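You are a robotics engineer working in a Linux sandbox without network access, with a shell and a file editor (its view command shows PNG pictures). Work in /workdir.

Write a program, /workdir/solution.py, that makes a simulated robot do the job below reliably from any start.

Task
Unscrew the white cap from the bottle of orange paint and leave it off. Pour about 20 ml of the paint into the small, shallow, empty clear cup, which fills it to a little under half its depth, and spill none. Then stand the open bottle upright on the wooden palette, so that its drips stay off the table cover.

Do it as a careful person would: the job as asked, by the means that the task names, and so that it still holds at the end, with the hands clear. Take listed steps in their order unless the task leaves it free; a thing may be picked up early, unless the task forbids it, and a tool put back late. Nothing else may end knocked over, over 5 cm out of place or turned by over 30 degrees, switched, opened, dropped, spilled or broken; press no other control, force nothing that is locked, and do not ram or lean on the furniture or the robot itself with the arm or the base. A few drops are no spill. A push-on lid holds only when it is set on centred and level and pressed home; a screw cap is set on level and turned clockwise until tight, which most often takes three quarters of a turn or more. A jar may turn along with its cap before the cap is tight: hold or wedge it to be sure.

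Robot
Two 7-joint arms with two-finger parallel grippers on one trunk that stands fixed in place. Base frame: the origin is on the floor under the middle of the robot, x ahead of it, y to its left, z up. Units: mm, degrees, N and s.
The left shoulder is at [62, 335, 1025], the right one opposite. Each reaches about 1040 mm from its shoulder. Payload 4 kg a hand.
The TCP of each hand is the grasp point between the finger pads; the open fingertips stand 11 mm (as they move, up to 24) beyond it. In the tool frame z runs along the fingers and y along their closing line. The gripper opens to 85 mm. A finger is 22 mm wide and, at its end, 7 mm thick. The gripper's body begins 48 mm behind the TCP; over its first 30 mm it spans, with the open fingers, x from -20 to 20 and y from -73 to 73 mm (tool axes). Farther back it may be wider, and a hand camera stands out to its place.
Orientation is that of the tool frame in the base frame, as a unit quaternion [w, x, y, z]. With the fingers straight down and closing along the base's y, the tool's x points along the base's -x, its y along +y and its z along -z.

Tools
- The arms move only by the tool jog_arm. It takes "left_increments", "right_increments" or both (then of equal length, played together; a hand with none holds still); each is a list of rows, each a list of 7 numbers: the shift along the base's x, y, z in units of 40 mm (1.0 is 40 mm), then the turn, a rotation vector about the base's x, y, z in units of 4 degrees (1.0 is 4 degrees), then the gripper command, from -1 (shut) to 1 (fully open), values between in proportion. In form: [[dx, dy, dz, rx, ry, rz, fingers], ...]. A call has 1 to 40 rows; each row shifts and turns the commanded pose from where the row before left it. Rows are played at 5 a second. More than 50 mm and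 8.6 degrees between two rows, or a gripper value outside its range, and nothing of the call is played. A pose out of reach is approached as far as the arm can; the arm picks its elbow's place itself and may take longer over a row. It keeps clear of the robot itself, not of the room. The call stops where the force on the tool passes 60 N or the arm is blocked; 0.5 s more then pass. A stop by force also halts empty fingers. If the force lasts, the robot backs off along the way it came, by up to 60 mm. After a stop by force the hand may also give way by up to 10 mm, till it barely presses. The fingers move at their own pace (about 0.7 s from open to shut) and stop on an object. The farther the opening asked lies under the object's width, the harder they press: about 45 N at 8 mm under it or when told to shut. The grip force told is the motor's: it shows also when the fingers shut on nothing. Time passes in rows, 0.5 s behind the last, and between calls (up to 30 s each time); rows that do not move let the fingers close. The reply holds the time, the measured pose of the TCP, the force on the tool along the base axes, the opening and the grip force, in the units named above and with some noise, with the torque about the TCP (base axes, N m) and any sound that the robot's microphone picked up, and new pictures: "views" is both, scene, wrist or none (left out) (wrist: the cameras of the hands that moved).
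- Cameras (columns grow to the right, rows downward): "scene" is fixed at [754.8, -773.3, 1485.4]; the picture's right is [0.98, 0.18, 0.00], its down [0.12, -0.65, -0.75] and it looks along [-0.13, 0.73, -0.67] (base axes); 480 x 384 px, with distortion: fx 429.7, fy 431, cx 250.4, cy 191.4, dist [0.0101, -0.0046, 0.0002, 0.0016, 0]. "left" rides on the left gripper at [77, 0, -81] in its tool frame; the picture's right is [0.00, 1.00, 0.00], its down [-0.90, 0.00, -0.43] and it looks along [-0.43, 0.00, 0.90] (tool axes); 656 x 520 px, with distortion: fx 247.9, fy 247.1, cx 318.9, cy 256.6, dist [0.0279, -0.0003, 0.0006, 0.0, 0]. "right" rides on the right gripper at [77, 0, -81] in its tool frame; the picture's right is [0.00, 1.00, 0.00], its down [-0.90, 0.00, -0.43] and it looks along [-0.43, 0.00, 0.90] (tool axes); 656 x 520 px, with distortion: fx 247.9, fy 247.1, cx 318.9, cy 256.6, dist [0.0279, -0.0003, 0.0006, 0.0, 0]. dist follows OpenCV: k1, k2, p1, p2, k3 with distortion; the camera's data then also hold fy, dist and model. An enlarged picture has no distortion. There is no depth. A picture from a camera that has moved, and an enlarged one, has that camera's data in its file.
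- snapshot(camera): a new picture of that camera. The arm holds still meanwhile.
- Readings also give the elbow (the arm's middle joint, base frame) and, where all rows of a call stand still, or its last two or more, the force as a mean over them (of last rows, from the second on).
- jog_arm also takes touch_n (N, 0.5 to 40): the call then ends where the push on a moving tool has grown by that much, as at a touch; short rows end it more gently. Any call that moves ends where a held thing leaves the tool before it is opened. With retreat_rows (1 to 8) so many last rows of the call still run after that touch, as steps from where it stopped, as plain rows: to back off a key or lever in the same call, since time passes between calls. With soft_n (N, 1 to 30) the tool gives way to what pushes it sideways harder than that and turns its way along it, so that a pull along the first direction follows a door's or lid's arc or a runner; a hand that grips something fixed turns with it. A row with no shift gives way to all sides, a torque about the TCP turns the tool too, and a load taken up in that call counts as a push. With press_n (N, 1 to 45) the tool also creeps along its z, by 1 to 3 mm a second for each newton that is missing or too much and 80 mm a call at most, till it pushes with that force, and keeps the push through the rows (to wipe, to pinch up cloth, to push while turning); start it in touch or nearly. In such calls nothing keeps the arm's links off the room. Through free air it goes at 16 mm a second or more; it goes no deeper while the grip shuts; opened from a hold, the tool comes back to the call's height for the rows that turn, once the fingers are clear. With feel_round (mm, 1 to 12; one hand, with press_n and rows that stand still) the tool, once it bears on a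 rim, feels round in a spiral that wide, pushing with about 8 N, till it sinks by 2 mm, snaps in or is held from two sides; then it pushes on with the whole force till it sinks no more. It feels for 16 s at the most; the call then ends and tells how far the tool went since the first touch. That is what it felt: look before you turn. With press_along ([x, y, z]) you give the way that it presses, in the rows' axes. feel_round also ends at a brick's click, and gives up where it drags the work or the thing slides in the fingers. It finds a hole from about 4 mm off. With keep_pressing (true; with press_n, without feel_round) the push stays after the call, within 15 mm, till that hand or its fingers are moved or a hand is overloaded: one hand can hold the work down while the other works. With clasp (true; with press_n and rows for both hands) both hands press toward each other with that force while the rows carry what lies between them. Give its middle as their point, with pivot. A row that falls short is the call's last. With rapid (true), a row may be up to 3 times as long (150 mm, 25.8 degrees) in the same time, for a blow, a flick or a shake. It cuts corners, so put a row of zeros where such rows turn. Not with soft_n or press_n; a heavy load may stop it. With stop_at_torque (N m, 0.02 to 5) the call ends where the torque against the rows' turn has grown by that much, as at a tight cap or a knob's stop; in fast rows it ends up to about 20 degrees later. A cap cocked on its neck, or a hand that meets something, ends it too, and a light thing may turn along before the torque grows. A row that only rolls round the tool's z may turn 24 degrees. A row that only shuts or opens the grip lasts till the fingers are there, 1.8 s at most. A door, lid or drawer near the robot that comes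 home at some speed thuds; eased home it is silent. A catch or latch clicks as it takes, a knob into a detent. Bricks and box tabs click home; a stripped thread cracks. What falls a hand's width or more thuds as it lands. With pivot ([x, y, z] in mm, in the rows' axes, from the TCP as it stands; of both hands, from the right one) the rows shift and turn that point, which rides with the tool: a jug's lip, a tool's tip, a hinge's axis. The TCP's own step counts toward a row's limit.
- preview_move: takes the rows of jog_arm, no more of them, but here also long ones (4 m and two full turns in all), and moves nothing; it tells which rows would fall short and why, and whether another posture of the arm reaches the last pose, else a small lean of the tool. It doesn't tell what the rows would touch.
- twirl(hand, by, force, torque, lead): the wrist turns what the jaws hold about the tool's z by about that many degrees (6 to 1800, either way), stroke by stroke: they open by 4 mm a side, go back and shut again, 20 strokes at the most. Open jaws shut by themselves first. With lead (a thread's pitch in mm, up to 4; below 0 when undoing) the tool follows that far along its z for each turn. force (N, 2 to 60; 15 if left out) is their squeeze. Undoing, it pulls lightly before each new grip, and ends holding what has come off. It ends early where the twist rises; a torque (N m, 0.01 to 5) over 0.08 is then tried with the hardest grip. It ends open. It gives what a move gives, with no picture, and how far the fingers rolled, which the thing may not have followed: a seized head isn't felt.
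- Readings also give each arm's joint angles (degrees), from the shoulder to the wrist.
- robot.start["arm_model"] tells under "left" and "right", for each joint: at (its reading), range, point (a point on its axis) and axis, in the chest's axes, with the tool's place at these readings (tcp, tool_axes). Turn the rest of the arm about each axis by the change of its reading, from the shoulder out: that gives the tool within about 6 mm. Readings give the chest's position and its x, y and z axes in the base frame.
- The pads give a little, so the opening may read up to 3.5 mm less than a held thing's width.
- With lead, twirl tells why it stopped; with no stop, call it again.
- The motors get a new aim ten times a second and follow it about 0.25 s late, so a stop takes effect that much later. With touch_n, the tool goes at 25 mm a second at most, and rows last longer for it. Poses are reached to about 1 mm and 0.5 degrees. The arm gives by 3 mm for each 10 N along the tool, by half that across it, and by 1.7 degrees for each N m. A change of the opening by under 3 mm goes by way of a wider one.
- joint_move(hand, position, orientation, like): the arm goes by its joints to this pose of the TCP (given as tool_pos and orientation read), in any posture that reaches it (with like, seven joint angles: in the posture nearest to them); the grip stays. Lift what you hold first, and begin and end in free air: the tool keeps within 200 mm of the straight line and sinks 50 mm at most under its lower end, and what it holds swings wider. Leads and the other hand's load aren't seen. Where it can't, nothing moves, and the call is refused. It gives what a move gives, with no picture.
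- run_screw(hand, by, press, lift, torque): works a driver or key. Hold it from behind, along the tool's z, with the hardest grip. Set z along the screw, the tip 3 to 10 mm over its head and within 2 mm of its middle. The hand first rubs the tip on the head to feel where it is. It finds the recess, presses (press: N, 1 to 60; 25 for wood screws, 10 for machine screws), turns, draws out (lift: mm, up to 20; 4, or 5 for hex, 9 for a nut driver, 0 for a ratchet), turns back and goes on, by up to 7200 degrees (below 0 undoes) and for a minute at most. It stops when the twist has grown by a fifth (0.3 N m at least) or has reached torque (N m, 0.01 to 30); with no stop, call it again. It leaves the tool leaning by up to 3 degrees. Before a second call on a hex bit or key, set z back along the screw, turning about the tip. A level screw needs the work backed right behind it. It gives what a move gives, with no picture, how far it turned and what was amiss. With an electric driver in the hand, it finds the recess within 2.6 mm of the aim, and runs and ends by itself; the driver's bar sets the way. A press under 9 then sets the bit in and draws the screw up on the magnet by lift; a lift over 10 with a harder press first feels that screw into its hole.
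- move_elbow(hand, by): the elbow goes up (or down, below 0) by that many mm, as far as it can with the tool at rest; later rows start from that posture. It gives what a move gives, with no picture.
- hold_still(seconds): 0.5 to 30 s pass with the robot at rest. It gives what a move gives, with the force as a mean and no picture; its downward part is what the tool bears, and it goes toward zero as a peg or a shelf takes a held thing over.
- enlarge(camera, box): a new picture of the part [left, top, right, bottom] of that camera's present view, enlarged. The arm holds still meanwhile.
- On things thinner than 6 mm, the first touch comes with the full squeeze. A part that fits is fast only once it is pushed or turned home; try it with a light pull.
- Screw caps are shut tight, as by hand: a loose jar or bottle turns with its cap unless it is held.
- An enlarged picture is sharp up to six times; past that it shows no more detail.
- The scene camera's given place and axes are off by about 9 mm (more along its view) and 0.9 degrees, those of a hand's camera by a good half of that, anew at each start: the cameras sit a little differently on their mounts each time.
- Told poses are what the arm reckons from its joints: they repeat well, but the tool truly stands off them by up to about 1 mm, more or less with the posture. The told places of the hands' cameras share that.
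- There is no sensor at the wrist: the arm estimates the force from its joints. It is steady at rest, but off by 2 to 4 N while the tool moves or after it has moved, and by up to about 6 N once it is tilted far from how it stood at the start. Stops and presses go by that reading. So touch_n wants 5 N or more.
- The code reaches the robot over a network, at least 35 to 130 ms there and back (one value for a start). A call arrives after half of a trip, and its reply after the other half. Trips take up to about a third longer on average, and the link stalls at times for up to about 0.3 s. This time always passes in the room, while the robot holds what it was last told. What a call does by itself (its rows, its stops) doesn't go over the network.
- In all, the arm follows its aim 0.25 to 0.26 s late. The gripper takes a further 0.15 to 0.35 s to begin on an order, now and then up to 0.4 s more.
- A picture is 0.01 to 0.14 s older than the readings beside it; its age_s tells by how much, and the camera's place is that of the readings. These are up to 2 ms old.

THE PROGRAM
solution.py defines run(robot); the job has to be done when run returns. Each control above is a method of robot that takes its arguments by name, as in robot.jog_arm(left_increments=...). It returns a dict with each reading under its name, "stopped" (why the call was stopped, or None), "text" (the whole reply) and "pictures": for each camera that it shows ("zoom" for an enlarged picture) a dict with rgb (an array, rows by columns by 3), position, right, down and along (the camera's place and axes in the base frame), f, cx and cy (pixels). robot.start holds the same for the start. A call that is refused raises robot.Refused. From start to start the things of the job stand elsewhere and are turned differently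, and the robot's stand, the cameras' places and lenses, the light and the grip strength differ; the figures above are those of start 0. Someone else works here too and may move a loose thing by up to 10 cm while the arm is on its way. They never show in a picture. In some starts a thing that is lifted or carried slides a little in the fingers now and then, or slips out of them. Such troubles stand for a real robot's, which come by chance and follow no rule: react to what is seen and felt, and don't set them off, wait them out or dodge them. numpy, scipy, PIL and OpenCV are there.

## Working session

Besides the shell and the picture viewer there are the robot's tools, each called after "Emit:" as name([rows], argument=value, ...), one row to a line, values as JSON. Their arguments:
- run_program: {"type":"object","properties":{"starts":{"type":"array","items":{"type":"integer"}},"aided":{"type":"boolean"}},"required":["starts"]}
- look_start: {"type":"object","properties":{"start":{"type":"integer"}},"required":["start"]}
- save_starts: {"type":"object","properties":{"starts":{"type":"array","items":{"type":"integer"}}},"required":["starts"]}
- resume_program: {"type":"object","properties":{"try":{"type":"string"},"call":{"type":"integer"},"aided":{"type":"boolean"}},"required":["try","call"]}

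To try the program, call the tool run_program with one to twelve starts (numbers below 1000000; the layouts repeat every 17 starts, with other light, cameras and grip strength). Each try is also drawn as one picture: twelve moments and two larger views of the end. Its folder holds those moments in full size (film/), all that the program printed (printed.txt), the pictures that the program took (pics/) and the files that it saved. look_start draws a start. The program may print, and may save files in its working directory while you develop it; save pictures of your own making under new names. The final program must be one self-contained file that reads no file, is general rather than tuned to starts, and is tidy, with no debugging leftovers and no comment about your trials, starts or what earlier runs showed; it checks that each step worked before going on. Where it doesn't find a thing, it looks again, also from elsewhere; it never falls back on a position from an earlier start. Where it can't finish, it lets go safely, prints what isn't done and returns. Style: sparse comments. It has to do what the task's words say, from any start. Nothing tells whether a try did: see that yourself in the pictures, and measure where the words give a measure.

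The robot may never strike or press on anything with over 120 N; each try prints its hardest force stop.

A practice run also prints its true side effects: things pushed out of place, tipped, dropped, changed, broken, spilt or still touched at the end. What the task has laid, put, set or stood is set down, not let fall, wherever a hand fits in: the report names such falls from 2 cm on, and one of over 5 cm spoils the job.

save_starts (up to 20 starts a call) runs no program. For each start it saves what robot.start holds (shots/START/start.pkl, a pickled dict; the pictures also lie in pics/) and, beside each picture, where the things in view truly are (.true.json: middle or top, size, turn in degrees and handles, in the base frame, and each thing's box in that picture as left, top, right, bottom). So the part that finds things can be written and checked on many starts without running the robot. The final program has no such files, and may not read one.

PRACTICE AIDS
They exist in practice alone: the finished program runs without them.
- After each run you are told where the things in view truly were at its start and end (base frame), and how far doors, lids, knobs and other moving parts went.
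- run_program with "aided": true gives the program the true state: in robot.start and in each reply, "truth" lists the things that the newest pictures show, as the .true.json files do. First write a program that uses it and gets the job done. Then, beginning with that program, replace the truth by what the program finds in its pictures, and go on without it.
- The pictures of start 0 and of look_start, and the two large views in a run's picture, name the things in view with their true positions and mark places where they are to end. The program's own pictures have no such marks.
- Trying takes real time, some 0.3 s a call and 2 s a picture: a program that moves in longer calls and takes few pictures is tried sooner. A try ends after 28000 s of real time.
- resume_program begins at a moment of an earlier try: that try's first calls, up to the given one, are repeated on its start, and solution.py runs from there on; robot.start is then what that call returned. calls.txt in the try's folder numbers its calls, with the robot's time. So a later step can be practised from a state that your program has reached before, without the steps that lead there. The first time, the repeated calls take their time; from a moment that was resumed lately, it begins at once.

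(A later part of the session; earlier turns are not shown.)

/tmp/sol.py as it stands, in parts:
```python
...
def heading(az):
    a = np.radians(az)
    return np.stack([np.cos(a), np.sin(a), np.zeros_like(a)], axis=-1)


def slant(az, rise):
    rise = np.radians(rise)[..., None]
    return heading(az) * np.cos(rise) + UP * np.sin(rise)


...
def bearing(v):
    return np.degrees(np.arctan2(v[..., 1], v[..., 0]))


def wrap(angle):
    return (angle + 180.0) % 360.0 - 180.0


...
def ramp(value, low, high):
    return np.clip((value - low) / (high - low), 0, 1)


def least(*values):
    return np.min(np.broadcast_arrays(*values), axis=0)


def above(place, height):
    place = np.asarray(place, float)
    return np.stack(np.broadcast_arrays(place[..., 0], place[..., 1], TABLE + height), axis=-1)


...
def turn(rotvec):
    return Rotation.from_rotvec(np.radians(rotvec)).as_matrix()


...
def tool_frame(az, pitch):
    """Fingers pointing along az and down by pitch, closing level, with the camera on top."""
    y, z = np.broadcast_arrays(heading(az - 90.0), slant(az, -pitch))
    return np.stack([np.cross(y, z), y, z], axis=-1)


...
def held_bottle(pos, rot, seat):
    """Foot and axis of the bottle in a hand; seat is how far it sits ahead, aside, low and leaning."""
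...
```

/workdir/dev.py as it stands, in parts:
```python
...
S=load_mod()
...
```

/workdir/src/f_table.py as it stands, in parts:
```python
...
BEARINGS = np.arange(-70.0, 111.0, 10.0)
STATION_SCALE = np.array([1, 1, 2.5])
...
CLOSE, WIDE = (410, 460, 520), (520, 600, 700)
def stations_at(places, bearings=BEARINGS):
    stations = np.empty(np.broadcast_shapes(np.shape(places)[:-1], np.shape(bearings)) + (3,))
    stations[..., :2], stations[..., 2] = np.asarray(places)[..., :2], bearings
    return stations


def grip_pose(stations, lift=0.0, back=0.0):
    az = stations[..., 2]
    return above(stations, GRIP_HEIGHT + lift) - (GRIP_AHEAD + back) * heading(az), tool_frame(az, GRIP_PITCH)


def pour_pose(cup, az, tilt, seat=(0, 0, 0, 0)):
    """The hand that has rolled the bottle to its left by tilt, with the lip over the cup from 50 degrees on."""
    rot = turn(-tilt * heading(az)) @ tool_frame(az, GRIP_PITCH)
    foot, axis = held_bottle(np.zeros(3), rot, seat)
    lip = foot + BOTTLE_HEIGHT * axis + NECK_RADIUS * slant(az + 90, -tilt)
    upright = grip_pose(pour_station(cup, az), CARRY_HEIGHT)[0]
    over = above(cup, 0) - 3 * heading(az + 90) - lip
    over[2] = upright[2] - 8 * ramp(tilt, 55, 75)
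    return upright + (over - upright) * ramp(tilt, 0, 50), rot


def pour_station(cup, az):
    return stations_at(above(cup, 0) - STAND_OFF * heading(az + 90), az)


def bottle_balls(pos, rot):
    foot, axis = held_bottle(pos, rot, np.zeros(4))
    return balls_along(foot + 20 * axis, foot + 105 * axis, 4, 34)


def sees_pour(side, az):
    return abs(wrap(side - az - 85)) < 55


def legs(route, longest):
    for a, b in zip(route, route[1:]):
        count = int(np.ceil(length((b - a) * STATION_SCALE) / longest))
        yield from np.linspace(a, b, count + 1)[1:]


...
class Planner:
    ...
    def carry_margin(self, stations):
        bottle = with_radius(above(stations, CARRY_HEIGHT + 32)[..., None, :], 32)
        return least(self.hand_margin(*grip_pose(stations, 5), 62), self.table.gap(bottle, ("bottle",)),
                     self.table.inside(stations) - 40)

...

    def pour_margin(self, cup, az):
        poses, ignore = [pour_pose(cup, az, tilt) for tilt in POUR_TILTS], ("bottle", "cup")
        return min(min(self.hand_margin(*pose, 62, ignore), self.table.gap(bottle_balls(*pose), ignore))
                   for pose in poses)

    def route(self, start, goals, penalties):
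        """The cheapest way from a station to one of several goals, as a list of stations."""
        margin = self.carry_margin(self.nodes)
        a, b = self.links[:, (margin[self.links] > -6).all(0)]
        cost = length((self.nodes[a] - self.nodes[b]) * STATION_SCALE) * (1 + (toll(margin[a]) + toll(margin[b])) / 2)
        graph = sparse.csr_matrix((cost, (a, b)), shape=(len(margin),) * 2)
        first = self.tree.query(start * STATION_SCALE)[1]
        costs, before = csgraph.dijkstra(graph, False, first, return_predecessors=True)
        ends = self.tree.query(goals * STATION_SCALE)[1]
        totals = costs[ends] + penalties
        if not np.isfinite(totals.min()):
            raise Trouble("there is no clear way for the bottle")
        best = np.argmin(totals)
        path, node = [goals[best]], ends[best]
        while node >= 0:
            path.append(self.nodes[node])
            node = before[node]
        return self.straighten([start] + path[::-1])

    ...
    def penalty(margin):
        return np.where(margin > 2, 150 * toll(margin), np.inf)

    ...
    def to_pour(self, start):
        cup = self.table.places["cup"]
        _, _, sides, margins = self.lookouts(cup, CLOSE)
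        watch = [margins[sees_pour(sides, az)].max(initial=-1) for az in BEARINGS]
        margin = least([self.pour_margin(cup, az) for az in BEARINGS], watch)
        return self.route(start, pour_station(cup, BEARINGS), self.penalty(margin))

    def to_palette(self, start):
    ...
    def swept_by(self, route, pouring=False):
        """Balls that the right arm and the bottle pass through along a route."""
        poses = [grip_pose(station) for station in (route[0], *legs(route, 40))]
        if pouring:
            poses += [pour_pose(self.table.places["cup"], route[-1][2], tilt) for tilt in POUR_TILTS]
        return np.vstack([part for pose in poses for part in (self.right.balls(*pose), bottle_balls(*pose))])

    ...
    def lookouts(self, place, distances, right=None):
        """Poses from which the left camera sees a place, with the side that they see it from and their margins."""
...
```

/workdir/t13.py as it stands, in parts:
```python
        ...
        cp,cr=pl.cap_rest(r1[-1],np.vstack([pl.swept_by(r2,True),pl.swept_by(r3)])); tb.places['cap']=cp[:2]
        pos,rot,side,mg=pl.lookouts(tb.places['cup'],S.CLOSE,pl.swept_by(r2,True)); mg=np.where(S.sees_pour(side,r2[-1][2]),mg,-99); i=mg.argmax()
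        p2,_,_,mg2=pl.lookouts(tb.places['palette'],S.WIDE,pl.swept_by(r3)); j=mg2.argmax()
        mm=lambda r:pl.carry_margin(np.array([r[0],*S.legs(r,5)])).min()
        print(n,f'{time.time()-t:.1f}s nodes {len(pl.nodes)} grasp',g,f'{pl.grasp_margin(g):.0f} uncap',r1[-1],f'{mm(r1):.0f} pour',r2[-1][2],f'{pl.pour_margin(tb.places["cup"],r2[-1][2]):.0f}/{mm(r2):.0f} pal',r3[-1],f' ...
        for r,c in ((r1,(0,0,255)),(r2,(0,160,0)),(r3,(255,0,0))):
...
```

View /workdir/m.png

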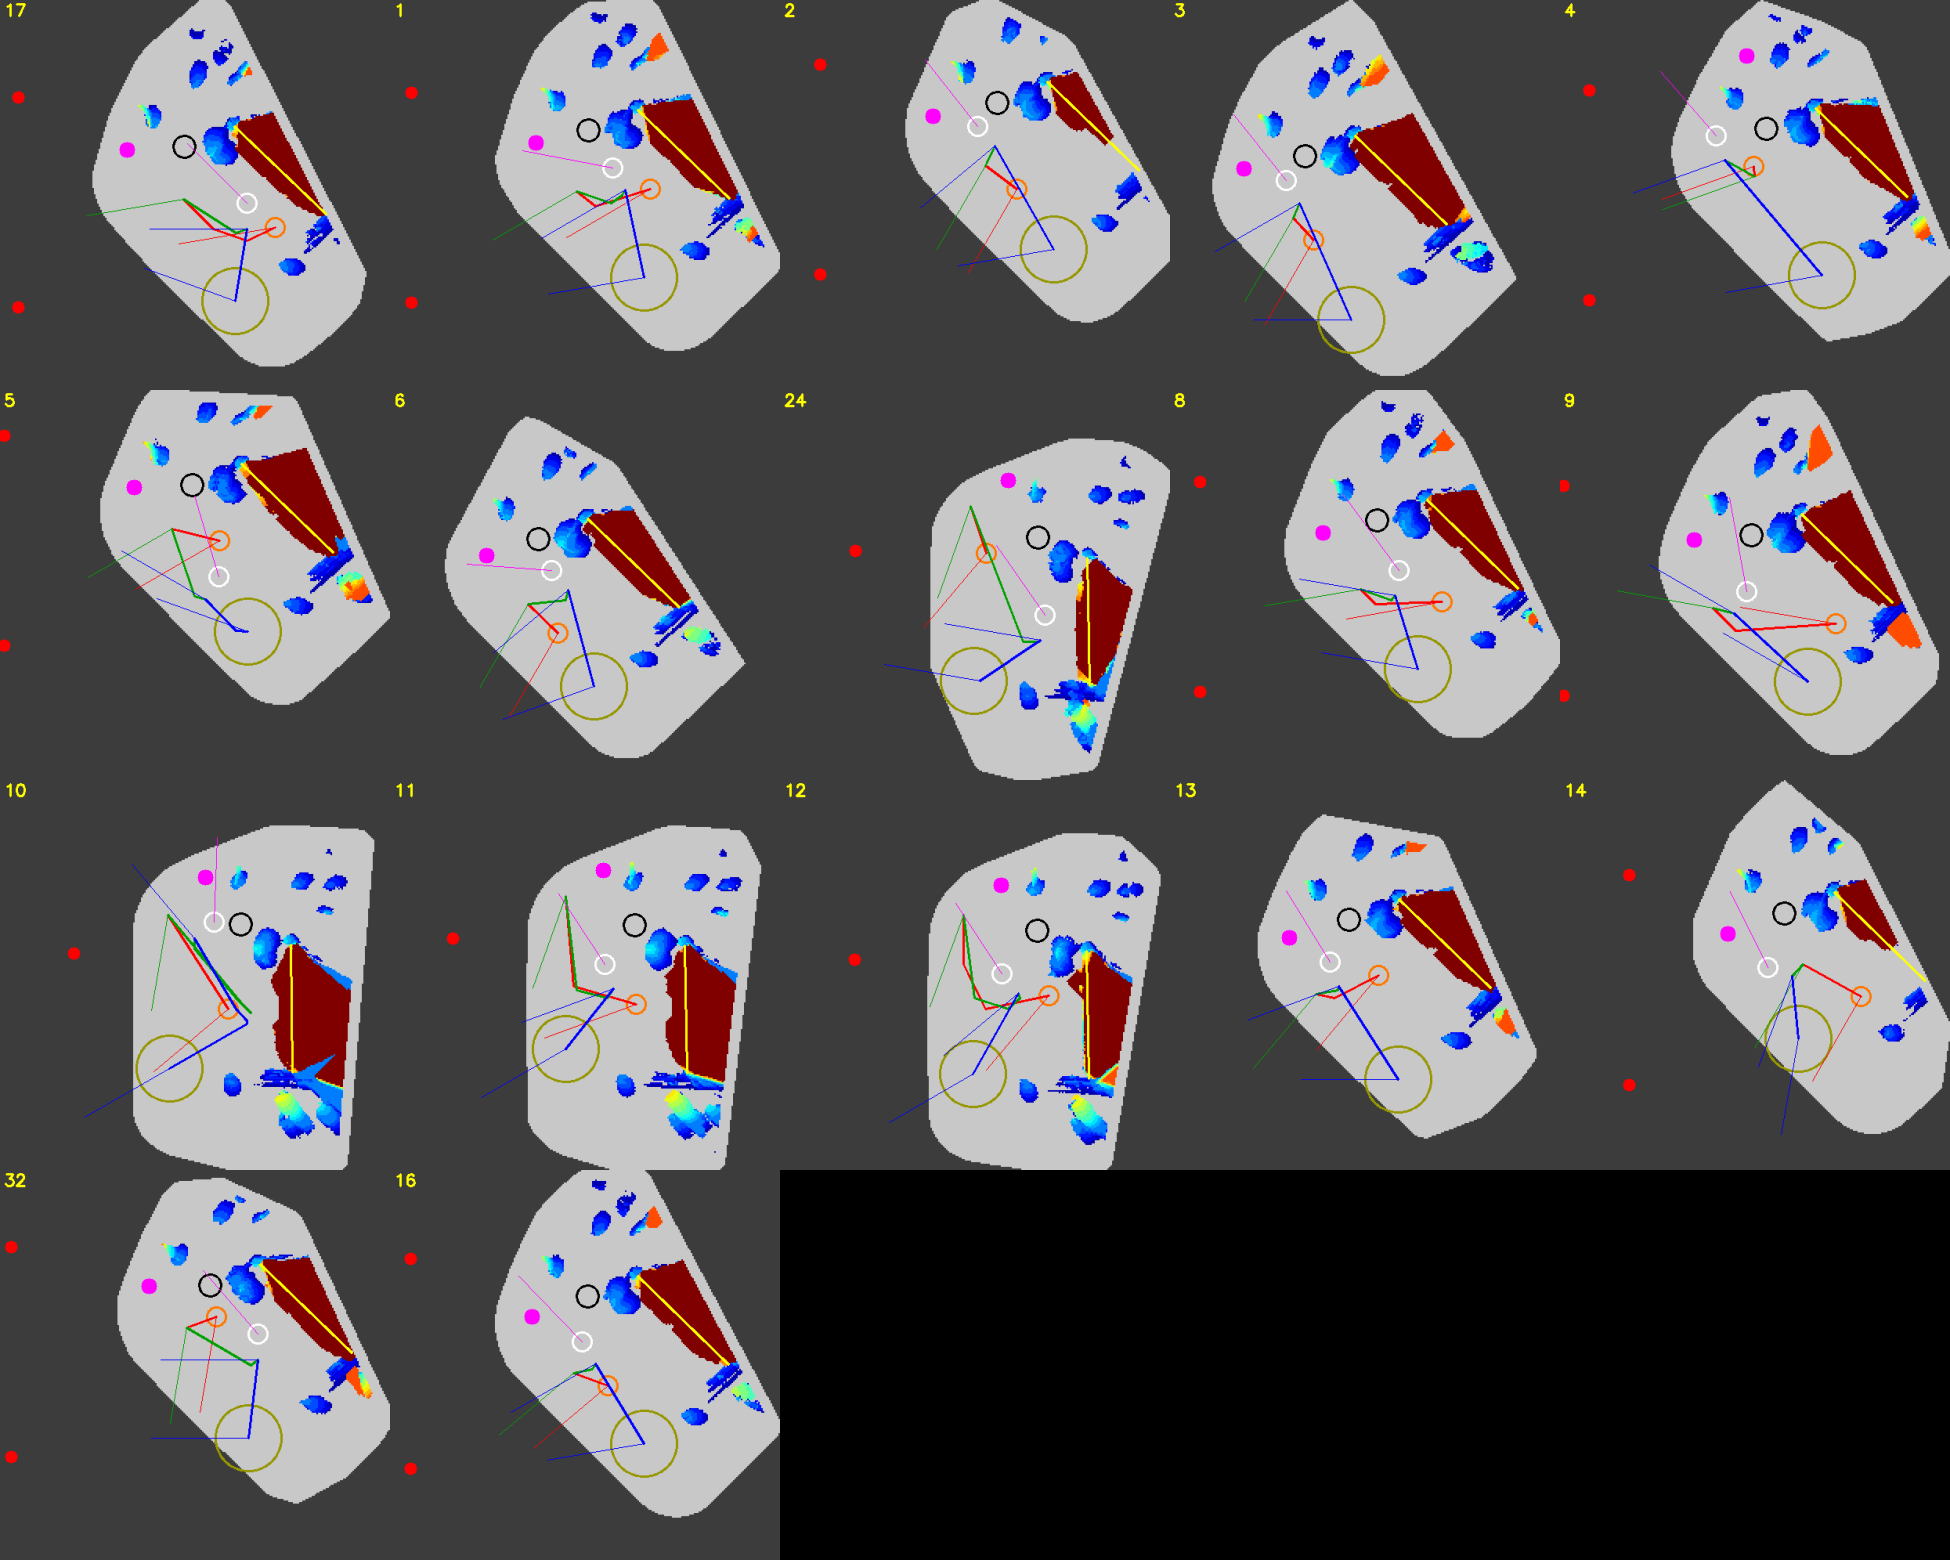

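```bash
cd /workdir && python3 - <<'E'
s=open('src/f_table.py').read()
a=s.index("def pour_pose("); b=s.index("def bottle_balls(")
s=s[:a]+'''def pour_stations(cup):
    return np.vstack([stations_at(above(cup, 0) + STAND_OFF * heading(BEARINGS + side)) for side in (-90, 90)])


def cup_side(cup, station):
    """1 where the cup is on the hand's left, -1 where it is on its right."""
    return np.sign(wrap(bearing(cup - station[:2]) - station[2]))


def pour_pose(cup, station, tilt, seat=(0, 0, 0, 0)):
    """The hand that has rolled the bottle toward the cup by tilt, with the lip over it from 50 degrees on."""
    az, side = station[2], cup_side(cup, station)
    rot = turn(-side * tilt * heading(az)) @ tool_frame(az, GRIP_PITCH)
    foot, axis = held_bottle(np.zeros(3), rot, seat)
    lip = foot + BOTTLE_HEIGHT * axis + NECK_RADIUS * slant(az + 90 * side, -tilt)
    upright = grip_pose(station, CARRY_HEIGHT)[0]
    over = above(cup, 0) - 3 * heading(az + 90 * side) - lip
    over[2] = upright[2] - 6 * ramp(tilt, 60, 75)
    return upright + (over - upright) * ramp(tilt, 0, 50), rot


def sees_pour(view_from, cup, station):
    return abs(wrap(view_from - station[2] - 70 * cup_side(cup, station))) < 68


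'''+s[b:]
a=s.index("def sees_pour(side, az)"); b=s.index("def legs(")
s=s[:a]+s[b:]
s=s.replace("def pour_margin(self, cup, az):","def pour_margin(self, cup, station):").replace("pour_pose(cup, az, tilt) for","pour_pose(cup, station, tilt) for")
s=s.replace('''        _, _, sides, margins = self.lookouts(cup, CLOSE)
        watch = [margins[sees_pour(sides, az)].max(initial=-1) for az in BEARINGS]
        margin = least([self.pour_margin(cup, az) for az in BEARINGS], watch)
        return self.route(start, pour_station(cup, BEARINGS), self.penalty(margin))
''','''        goals, (_, _, sides, watch) = pour_stations(cup), self.lookouts(cup, CLOSE)
        margin = [min(self.pour_margin(cup, g), watch[sees_pour(sides, cup, g)].max(initial=-1)) for g in goals]
        return self.route(start, goals, self.penalty(least(margin, self.carry_margin(goals))))
''')
s=s.replace("route[-1][2], tilt)","route[-1], tilt)")
s=s.replace("self.penalty(least(margin, self.carry_margin(goals)))","self.penalty(np.array(margin))")
s=s.replace('''        totals = costs[ends] + penalties
''','''        totals = np.where(offsets < 25, costs[ends] + penalties, np.inf)
''').replace("ends = self.tree.query(goals * STATION_SCALE)[1]","offsets, ends = self.tree.query(goals * STATION_SCALE)")
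open('src/f_table.py','w').write(s)
s=open('t13.py').read()
s=s.replace("S.sees_pour(side,r2[-1][2])","S.sees_pour(side,tb.places['cup'],r2[-1])").replace('pl.pour_margin(tb.places["cup"],r2[-1][2]):.0f}','pl.pour_margin(tb.places["cup"],r2[-1]):.0f}s{S.cup_side(tb.places["cup"],r2[-1]):.0f}')
open('t13.py','w').write(s)
E
python3 t13.py 0 17
```

```text
17 2.1s nodes 39141 grasp [880. -79.  10.] 45 uncap [587.7  11.1  10. ] 43 pour 0.0 78s1/18 pal [ 754. -315.  -20.] 95/18 cap [407.7 167.1] watch [ 599.9  187.1 1035.4] 53 [ 672.5  -45.5 1086.6] 52
1 1.9s nodes 34165 grasp [826.  27.  30.] 70 uncap [590.9  18.5  30. ] 38 pour 30.0 55s1/18 pal [ 806. -255.   10.] 87/18 cap [458.9 174.5] watch [ 430.7  197.3 1037.7] 37 [ 627.6   34.6 1044.5] 58
2 1.8s nodes 34005 grasp [689. -62.  60.] 90 uncap [589.8  13.   60. ] 63 pour 40.0 38s1/18 pal [ 806. -255.   10.] 90/18 cap [421.8 169. ] watch [ 396.8  348.6 1035.4] 52 [ 603.6  -27.1 1083.9] 59
3 1.8s nodes 34164 grasp [655. -54.  60.] 69 uncap [588.3  16.9  60. ] 57 pour 30.0 44s1/18 pal [ 774. -308.    0.] 62/18 cap [432.3 172.9] watch [ 399.   346.7 1035.4] 52 [ 630.9  -38.9 1083.9] 58
4 1.9s nodes 34168 grasp [588.  94.  20.] 41 uncap [590.6  60.9  20. ] 48 pour 20.0 87s1/18 pal [ 806. -255.   10.] 94/18 cap [566.6 444.9] watch [ 291.3  395.3 1035.4] 52 [ 602.9  -27.8 1083.9] 59
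5 1.8s nodes 32086 grasp [751.   0.  30.] 57 uncap [598.3  37.7  30. ] 51 pour -30.0 46s-1/18 pal [ 841. -290.   10.] 90/18 cap [598.3 397.7] watch [ 530.6 -224.3  969.5] -5 [ 682.4  -29.7 1083.9] 57
6 1.9s nodes 38655 grasp [ 654. -121.   60.] 69 uncap [560.  -28.4  60. ] 66 pour 40.0 35s1/18 pal [ 771. -290.   20.] 55/18 cap [428.  127.6] watch [ 365.2   98.1 1035.4] 50 [ 607.9    8.5 1044.5] 58
24 2.0s nodes 44336 grasp [ 480. -342.   50.] 80 uncap [ 430.1 -192.9   70. ] 38 pour -10.0 49s1/18 pal [ 460. -750.  -10.] 40/18 cap [ 550.1 -108.9] watch [ 513.1 -318.1 1035.4] 56 [ 445.2 -409.9 1044.5] 58
8 1.7s nodes 34146 grasp [835. -47.  10.] 71 uncap [574.9  -5.9  10. ] 41 pour -10.0 38s1/18 pal [ 756. -262.  -10.] 75/18 cap [454.9 174.1] watch [ 517.8  299.8 1083.9] 47 [ 589.    34.3 1044.5] 58
9 1.8s nodes 32422 grasp [ 933. -105.  -10.] 43 uncap [540.2 -54.2 -10. ] 44 pour -30.0 41s1/18 pal [ 841. -290.  -30.] 93/18 cap [480.2 161.8] watch [ 593.3  299.  1083.9] 45 [ 664.4    0.7 1044.5] 58
10 2.2s nodes 51828 grasp [ 554. -512.   40.] 82 uncap [ 362.8 -212.7   80. ] 49 pour 90.0 46s-1/18 pal [ 366. -702.   30.] 25/18 cap [482.8 -92.7] watch [ 565.3   29.8 1035.4] 46 [ 270.8 -375.4 1044.5] 60
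11 2.2s nodes 47530 grasp [ 648. -546.   20.] 62 uncap [ 423.2 -201.1   70. ] 31 pour 20.0 46s1/18 pal [ 422. -689.   30.] 42/18 cap [ 543.2 -117.1] watch [ 401.5 -192.2 1035.4] 56 [ 309.7 -367.9 1044.5] 60
12 2.2s nodes 47264 grasp [ 682. -449.   50.] 28 uncap [ 408.7 -192.1   70. ] 29 pour 80.0 34s-1/18 pal [ 440. -700.   30.] 43/17 cap [528.7 -96.1] watch [ 603.2 -141.9 1038. ] 39 [ 323.3 -380.5 1044.5] 60
13 1.7s nodes 32077 grasp [757.   2.  50.] 82 uncap [555.3 -58.7  50. ] 43 pour 20.0 55s1/18 pal [ 818. -332.    0.] 83/18 cap [471.3 121.3] watch [ 460.6  272.4 1035.4] 52 [ 627.7  -93.9 1083.9] 58
14 1.8s nodes 40335 grasp [800. -54.  60.] 51 uncap [616.9  50.3  60. ] 50 pour 70.0 69s1/18 pal [ 600. -189.   80.] 44/18 cap [376.9 146.3] watch [ 383.7  281.7 1035.4] 52 [ 421.7   58.1 1083.9] 59
32 1.7s nodes 27773 grasp [718. 112.  80.] 45 uncap [623.6  77.1  80. ] 35 pour 0.0 71s1/18 pal [ 819. -276.    0.] 76/18 cap [503.6 209.1] watch [ 673.9  260.8 1035.4] 52 [ 661.2  -15.3 1083.9] 58
16 1.8s nodes 34226 grasp [691. -71.  40.] 68 uncap [581.  -30.1  40. ] 39 pour 30.0 63s1/18 pal [ 806. -255.   10.] 90/18 cap [449.  149.9] watch [ 406.   279.  1037.7] 49 [ 603.5  -27.3 1083.9] 59
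```

```bash
cd /workdir && ls && ls src runs && wc -l src/*.py && cat src/a_head.py src/b_arm.py
```

```text
__pycache__
dev.py
lib.py
m.png
m1.png
m2.png
mont.py
ov.py
pics
runs
shots
solution.py
src
start0
t1.py
t10.py
t11.py
t12.py
t13.py
t14.py
t2.py
t3.py
t3b.py
t4.py
t5.py
t6.py
t7.py
t8.py
t9.py
runs:
002_start2
003_start2
004_start16
004_start19
004_start2
004_start3
005_start19
006_start19
007_start19
008_start19
009_start0
009_start15
009_start7
010_start1
010_start17
010_start2
010_start24
010_start3
010_start4
010_start5
010_start6
010_start8
011_start10
011_start11
011_start12
011_start13
011_start14
011_start16
011_start32
011_start9

src:
a_head.py
b_arm.py
c_view.py
d_calib.py
e_find.py
f_table.py
z_survey_dev.py
  107 src/a_head.py
  191 src/b_arm.py
   77 src/c_view.py
   48 src/d_calib.py
  148 src/e_find.py
  262 src/f_table.py
   29 src/z_survey_dev.py
  862 total
"""Unscrew the paint bottle, pour 20 ml into the portion cup and stand the bottle on the palette.

The right hand holds the bottle from the side and carries it just above the table. The left hand
takes the cap off and keeps watch with its camera. Units: mm, degrees, ml.
"""
import itertools
from functools import cached_property

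import cv2
import numpy as np
from scipy import ndimage, optimize, sparse, spatial
from scipy.sparse import csgraph
from scipy.spatial.transform import Rotation

TABLE = 760.0
BOTTLE_RADIUS, BOTTLE_HEIGHT = 31.5, 138.0
NECK_RADIUS, CAP_WIDTH, CAP_FOOT = 20.5, 49.0, 123.0
CUP_RIM, CUP_HEIGHT = 29.5, 27.5
CUP_FLOOR, CUP_FLOOR_RADIUS, CUP_FLARE = 1.2, 21.0, 0.243
PALETTE_AREA, PALETTE_THICKNESS = 48000.0, 4.0
WANTED = 20.0

GRIP_HEIGHT, GRIP_AHEAD, GRIP_PITCH = 74.0, 4.0, 6.0
CAP_GRIP_HEIGHT = 146.0
CARRY_HEIGHT, FLY_HEIGHT = 16.0, 240.0
STAND_OFF = 82.0

UP = np.array([0.0, 0.0, 1.0])
OPEN, SHUT = 1.0, -1.0
CAMERA_MOUNT, CAMERA_DIP = np.array([77.0, 0.0, -81.0]), 25.5


class Trouble(Exception):
    pass


# ---------------------------------------------------------------- geometry

def heading(az):
    a = np.radians(az)
    return np.stack([np.cos(a), np.sin(a), np.zeros_like(a)], axis=-1)


def slant(az, rise):
    rise = np.radians(rise)[..., None]
    return heading(az) * np.cos(rise) + UP * np.sin(rise)


def circle(count):
    return heading(np.arange(count) * 360.0 / count)


def bearing(v):
    return np.degrees(np.arctan2(v[..., 1], v[..., 0]))


def wrap(angle):
    return (angle + 180.0) % 360.0 - 180.0


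def length(v):
    return np.sqrt(np.einsum("...i,...i", v, v))


def unit(v):
    return v / length(v)[..., None]


def ramp(value, low, high):
    return np.clip((value - low) / (high - low), 0, 1)


def least(*values):
    return np.min(np.broadcast_arrays(*values), axis=0)


def above(place, height):
    place = np.asarray(place, float)
    return np.stack(np.broadcast_arrays(place[..., 0], place[..., 1], TABLE + height), axis=-1)


def lattice(centre, span, step):
    offsets = np.arange(-span, span + 1e-6, step)
    return np.asarray(centre)[:2] + np.stack(np.meshgrid(offsets, offsets), -1).reshape(-1, 2)


def turn(rotvec):
    return Rotation.from_rotvec(np.radians(rotvec)).as_matrix()


def turn_between(start, end):
    return np.degrees(Rotation.from_matrix(end @ start.T).as_rotvec())


def tool_frame(az, pitch):
    """Fingers pointing along az and down by pitch, closing level, with the camera on top."""
    y, z = np.broadcast_arrays(heading(az - 90.0), slant(az, -pitch))
    return np.stack([np.cross(y, z), y, z], axis=-1)


def climb(score, start, steps):
    """The best point near start, and its score."""
    start = np.asarray(start, float)
    simplex = np.vstack([start, start + np.diag(steps)])
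    fit = optimize.minimize(lambda x: -score(x), start, method="Nelder-Mead",
                            options={"initial_simplex": simplex, "xatol": 0.1, "fatol": 1e-3})
    return fit.x, -fit.fun


# ---------------------------------------------------------------- arms

def hand_balls(pos, rot, opening):
    """Balls (x, y, z, radius) that together enclose a hand and its wrist."""
    half = opening / 2
    pairs = [(0, half + 5, 8, 12), (0, half + 6, -12, 12), (0, half + 17, -35, 18), (0, 52, -62, 18),
             (0, 52, -85, 18), (55, 25, -155, 26)]
    balls = np.array(pairs + [(x, -y, z, r) for x, y, z, r in pairs] + [
        (0, 0, -75, 28), (-35, 0, -103, 20), (80, 0, -100, 20), (0, 0, -125, 40), (0, 0, -170, 47),
        (0, 0, -215, 47), (0, 0, -260, 47), (0, 0, -310, 56)], float)
    return with_radius(pos[..., None, :] + balls[:, :3] @ np.swapaxes(rot, -1, -2), balls[:, 3])


def with_radius(centres, radius):
    return np.concatenate([centres, np.broadcast_to(radius, centres.shape[:-1])[..., None]], axis=-1)


def balls_along(start, end, count, radius):
    share = np.linspace(0, 1, count)[:, None]
    return with_radius(start[..., None, :] * (1 - share) + end[..., None, :] * share, radius)


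def gap_between(balls, others):
    gaps = [(length(balls[..., :3] - other[:3]) - balls[..., 3]).min(-1) - other[3] for other in others.reshape(-1, 4)]
    return np.min(gaps, axis=0)


class Arm:
    """One arm: its readings, its kinematics and its moves."""

    def __init__(self, rig, side):
        self.rig, self.side, self.grip = rig, side, OPEN
        start = rig.robot.start
        model = start["arm_model"][side]
        chest, axes = np.array(start["chest position"]), np.array(start["chest axes"])
        self.zero, self.limits = np.array(model["at"]), np.array(model["range"])
        self.points = chest + np.array(model["point"]) @ axes
        self.axes = unit(np.array(model["axis"]) @ axes)
        self.zero_pose = chest + np.array(model["tcp"]) @ axes, (np.array(model["tool_axes"]) @ axes).T
        self.shoulder = self.points[1]
        self.upper = length(self.points[3] - self.points[1])
        self.fore = length(self.points[5] - self.points[3])
        self.hand = length(self.zero_pose[0] - self.points[5])

    def reading(self, name):
        return np.array(self.rig.last[f"{self.side}_{name}"], float)

    @property
    def pos(self):
        return self.reading("tool_pos")

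    @property
    def rot(self):
        return Rotation.from_quat(np.roll(self.reading("orientation"), -1)).as_matrix()

    def holds(self, width):
        return self.reading("grasp_force") > 3 and -5.5 < self.reading("opening") - width < 3

    def forward(self, joints):
        pos, rot = self.zero_pose
        steps = turn(self.axes * (joints - self.zero)[:, None])
        for point, step in zip(self.points[::-1], steps[::-1]):
            pos, rot = point + step @ (pos - point), step @ rot
        return pos, rot

    def posture(self, pos, rot):
        """Joint angles for a pose, with the elbow up and the wrist's rolls near their middle."""
        def error(joints):
            p, r = self.forward(joints)
            return np.r_[p - pos, 3 * turn_between(r, rot), joints[2]]
        swing = wrap(bearing(pos - self.hand * rot[:, 2] - self.shoulder)) * self.axes[0, 2]
        fits = [optimize.least_squares(error, [swing, 45, 0, 100, 0, bend, 0], bounds=self.limits.T)
                for bend in (-60, 60)]
        return min(fits, key=lambda f: f.cost + np.abs(f.x[[4, 6]]).sum() / 100).x

    def wrist_and_elbow(self, pos, rot):
        wrist = pos - self.hand * rot[..., 2]
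        arm = wrist - self.shoulder
        span = length(arm)[..., None]
        along = (span ** 2 + self.upper ** 2 - self.fore ** 2) / (2 * span)
        rise = np.sqrt(np.maximum(self.upper ** 2 - along ** 2, 0))
        arm = arm / span
        return wrist, self.shoulder + along * arm + rise * unit(UP - arm[..., 2:] * arm)

    def balls(self, pos, rot, opening=85):
        return np.concatenate([hand_balls(pos, rot, opening), balls_along(*self.wrist_and_elbow(pos, rot), 5, 60)], -2)

    def slack(self, pos, rot):
        """Roughly how many mm a pose lies inside the arm's comfortable reach (below 0: outside)."""
        wrist, elbow = self.wrist_and_elbow(pos, rot)
        arm = wrist - self.shoulder
        bend = np.degrees(np.arccos(np.clip((unit(wrist - elbow) * rot[..., 2]).sum(-1), -1, 1)))
        return least(self.upper + self.fore - 8 - length(arm), length(arm) - 275,
                     length(arm[..., :2]) - 190, 4 * (112 - bend))

    def play(self, rows, **options):
        for i in range(0, len(rows), 40):
            chunk = np.array(rows[i:i + 40], float).tolist()
            stopped = self.rig.call("jog_arm", **{f"{self.side}_increments": chunk}, **options)["stopped"]
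            if stopped:
                return stopped
        return None

    def follow(self, poses, step=30.0, sweep=7.0, **options):
        """Moves through (position, rotation) poses and returns why it was stopped, if it was."""
        pos, rot, rows = self.pos, self.rot, []
        for goal, facing in poses:
            shift, swing = goal - pos, turn_between(rot, facing)
            count = int(np.ceil(max(length(shift) / step, length(swing) / sweep, 1)))
            rows += [[*shift / count / 40, *swing / count / 4, self.grip]] * count
            pos, rot = goal, facing
        return self.play(rows + [[0] * 6 + [self.grip]], **options)

    def move(self, pos, rot=None, **options):
        return self.follow([(pos, self.rot if rot is None else rot)], **options)

    def is_at(self, pos, rot):
        return length(self.pos - pos) < 4 and length(turn_between(self.rot, rot)) < 2.5

    def go(self, pos, rot=None, **options):
        """A move that has to arrive."""
        rot = self.rot if rot is None else rot
        for _ in range(2):
            stopped = self.move(pos, rot, **options)
            if self.is_at(pos, rot):
                return
            if stopped:
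                break
        raise Trouble(f"the {self.side} hand did not get where it should: {stopped or 'out of reach'}")

    def swing(self, pos, rot):
        """Goes to a pose in free air by the joints, into a posture with room to work in."""
        try:
            self.rig.call("joint_move", hand=self.side, position=pos.tolist(), like=self.posture(pos, rot).tolist(),
                          orientation=np.roll(Rotation.from_matrix(rot).as_quat(), 1).tolist())
        except self.rig.robot.Refused:
            self.move(pos, rot)

    def fly(self, pos, rot):
        """Goes straight to a pose in free air, and changes posture if the joints run out."""
        self.roll_toward(rot)
        if not self.move(pos, rot) and not self.is_at(pos, rot):
            self.swing(pos, rot)
        if not self.is_at(pos, rot):
            self.go(pos, rot)

    def roll_toward(self, rot, last_joint=0.0, period=360):
        """Rolls the hand toward a rotation, the way round that brings the last joint nearest an angle."""
        here, now = self.rot, self.reading("joint angles")[6]
        z, y = here[:, 2], here[:, 1]
        roll = np.degrees(np.arctan2(np.cross(y, rot[:, 1]) @ z, y @ rot[:, 1])) + period * np.arange(-2, 3)
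        joint = now + roll * np.sign(self.axes[6] @ self.zero_pose[1][:, 2])
        roll = roll[np.argmin(abs(joint - last_joint) + 1000 * (abs(joint) > 168))]
        if abs(roll) > 60 or period < 360:
            count = int(abs(roll) // 18) + 1
            self.play([[0, 0, 0, *z * roll / count / 4, self.grip]] * count + [[0] * 6 + [self.grip]])

    def raise_elbow(self):
        sag = self.wrist_and_elbow(self.pos, self.rot)[1][2] - self.reading("elbow")[2]
        if sag > 70:
            self.rig.call("move_elbow", hand=self.side, by=float(sag - 10))

    def open_to(self, width):
        self.grip = width / 42.5 - 1
        self.play([[0] * 6 + [self.grip]] * 2)


class Rig:
    """The robot with its latest readings, its arms and its cameras."""

    def __init__(self, robot):
        self.robot, self.last = robot, robot.start
        self.left, self.right = Arm(self, "left"), Arm(self, "right")
        self.cameras = {name: Camera(name) for name in ("scene", "left", "right")}

    def call(self, name, **arguments):
        reply = getattr(self.robot, name)(**arguments)
        if "left_tool_pos" in reply:
            self.last = reply
        return reply

    def wait(self, seconds):
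        self.call("hold_still", seconds=seconds)

    def look(self, camera):
        return View(self.call("snapshot", camera=camera)["pictures"][camera], self.cameras[camera])

    def zoom(self, camera, box):
        return View(self.call("enlarge", camera=camera, box=box)["pictures"]["zoom"], self.cameras[camera])
```

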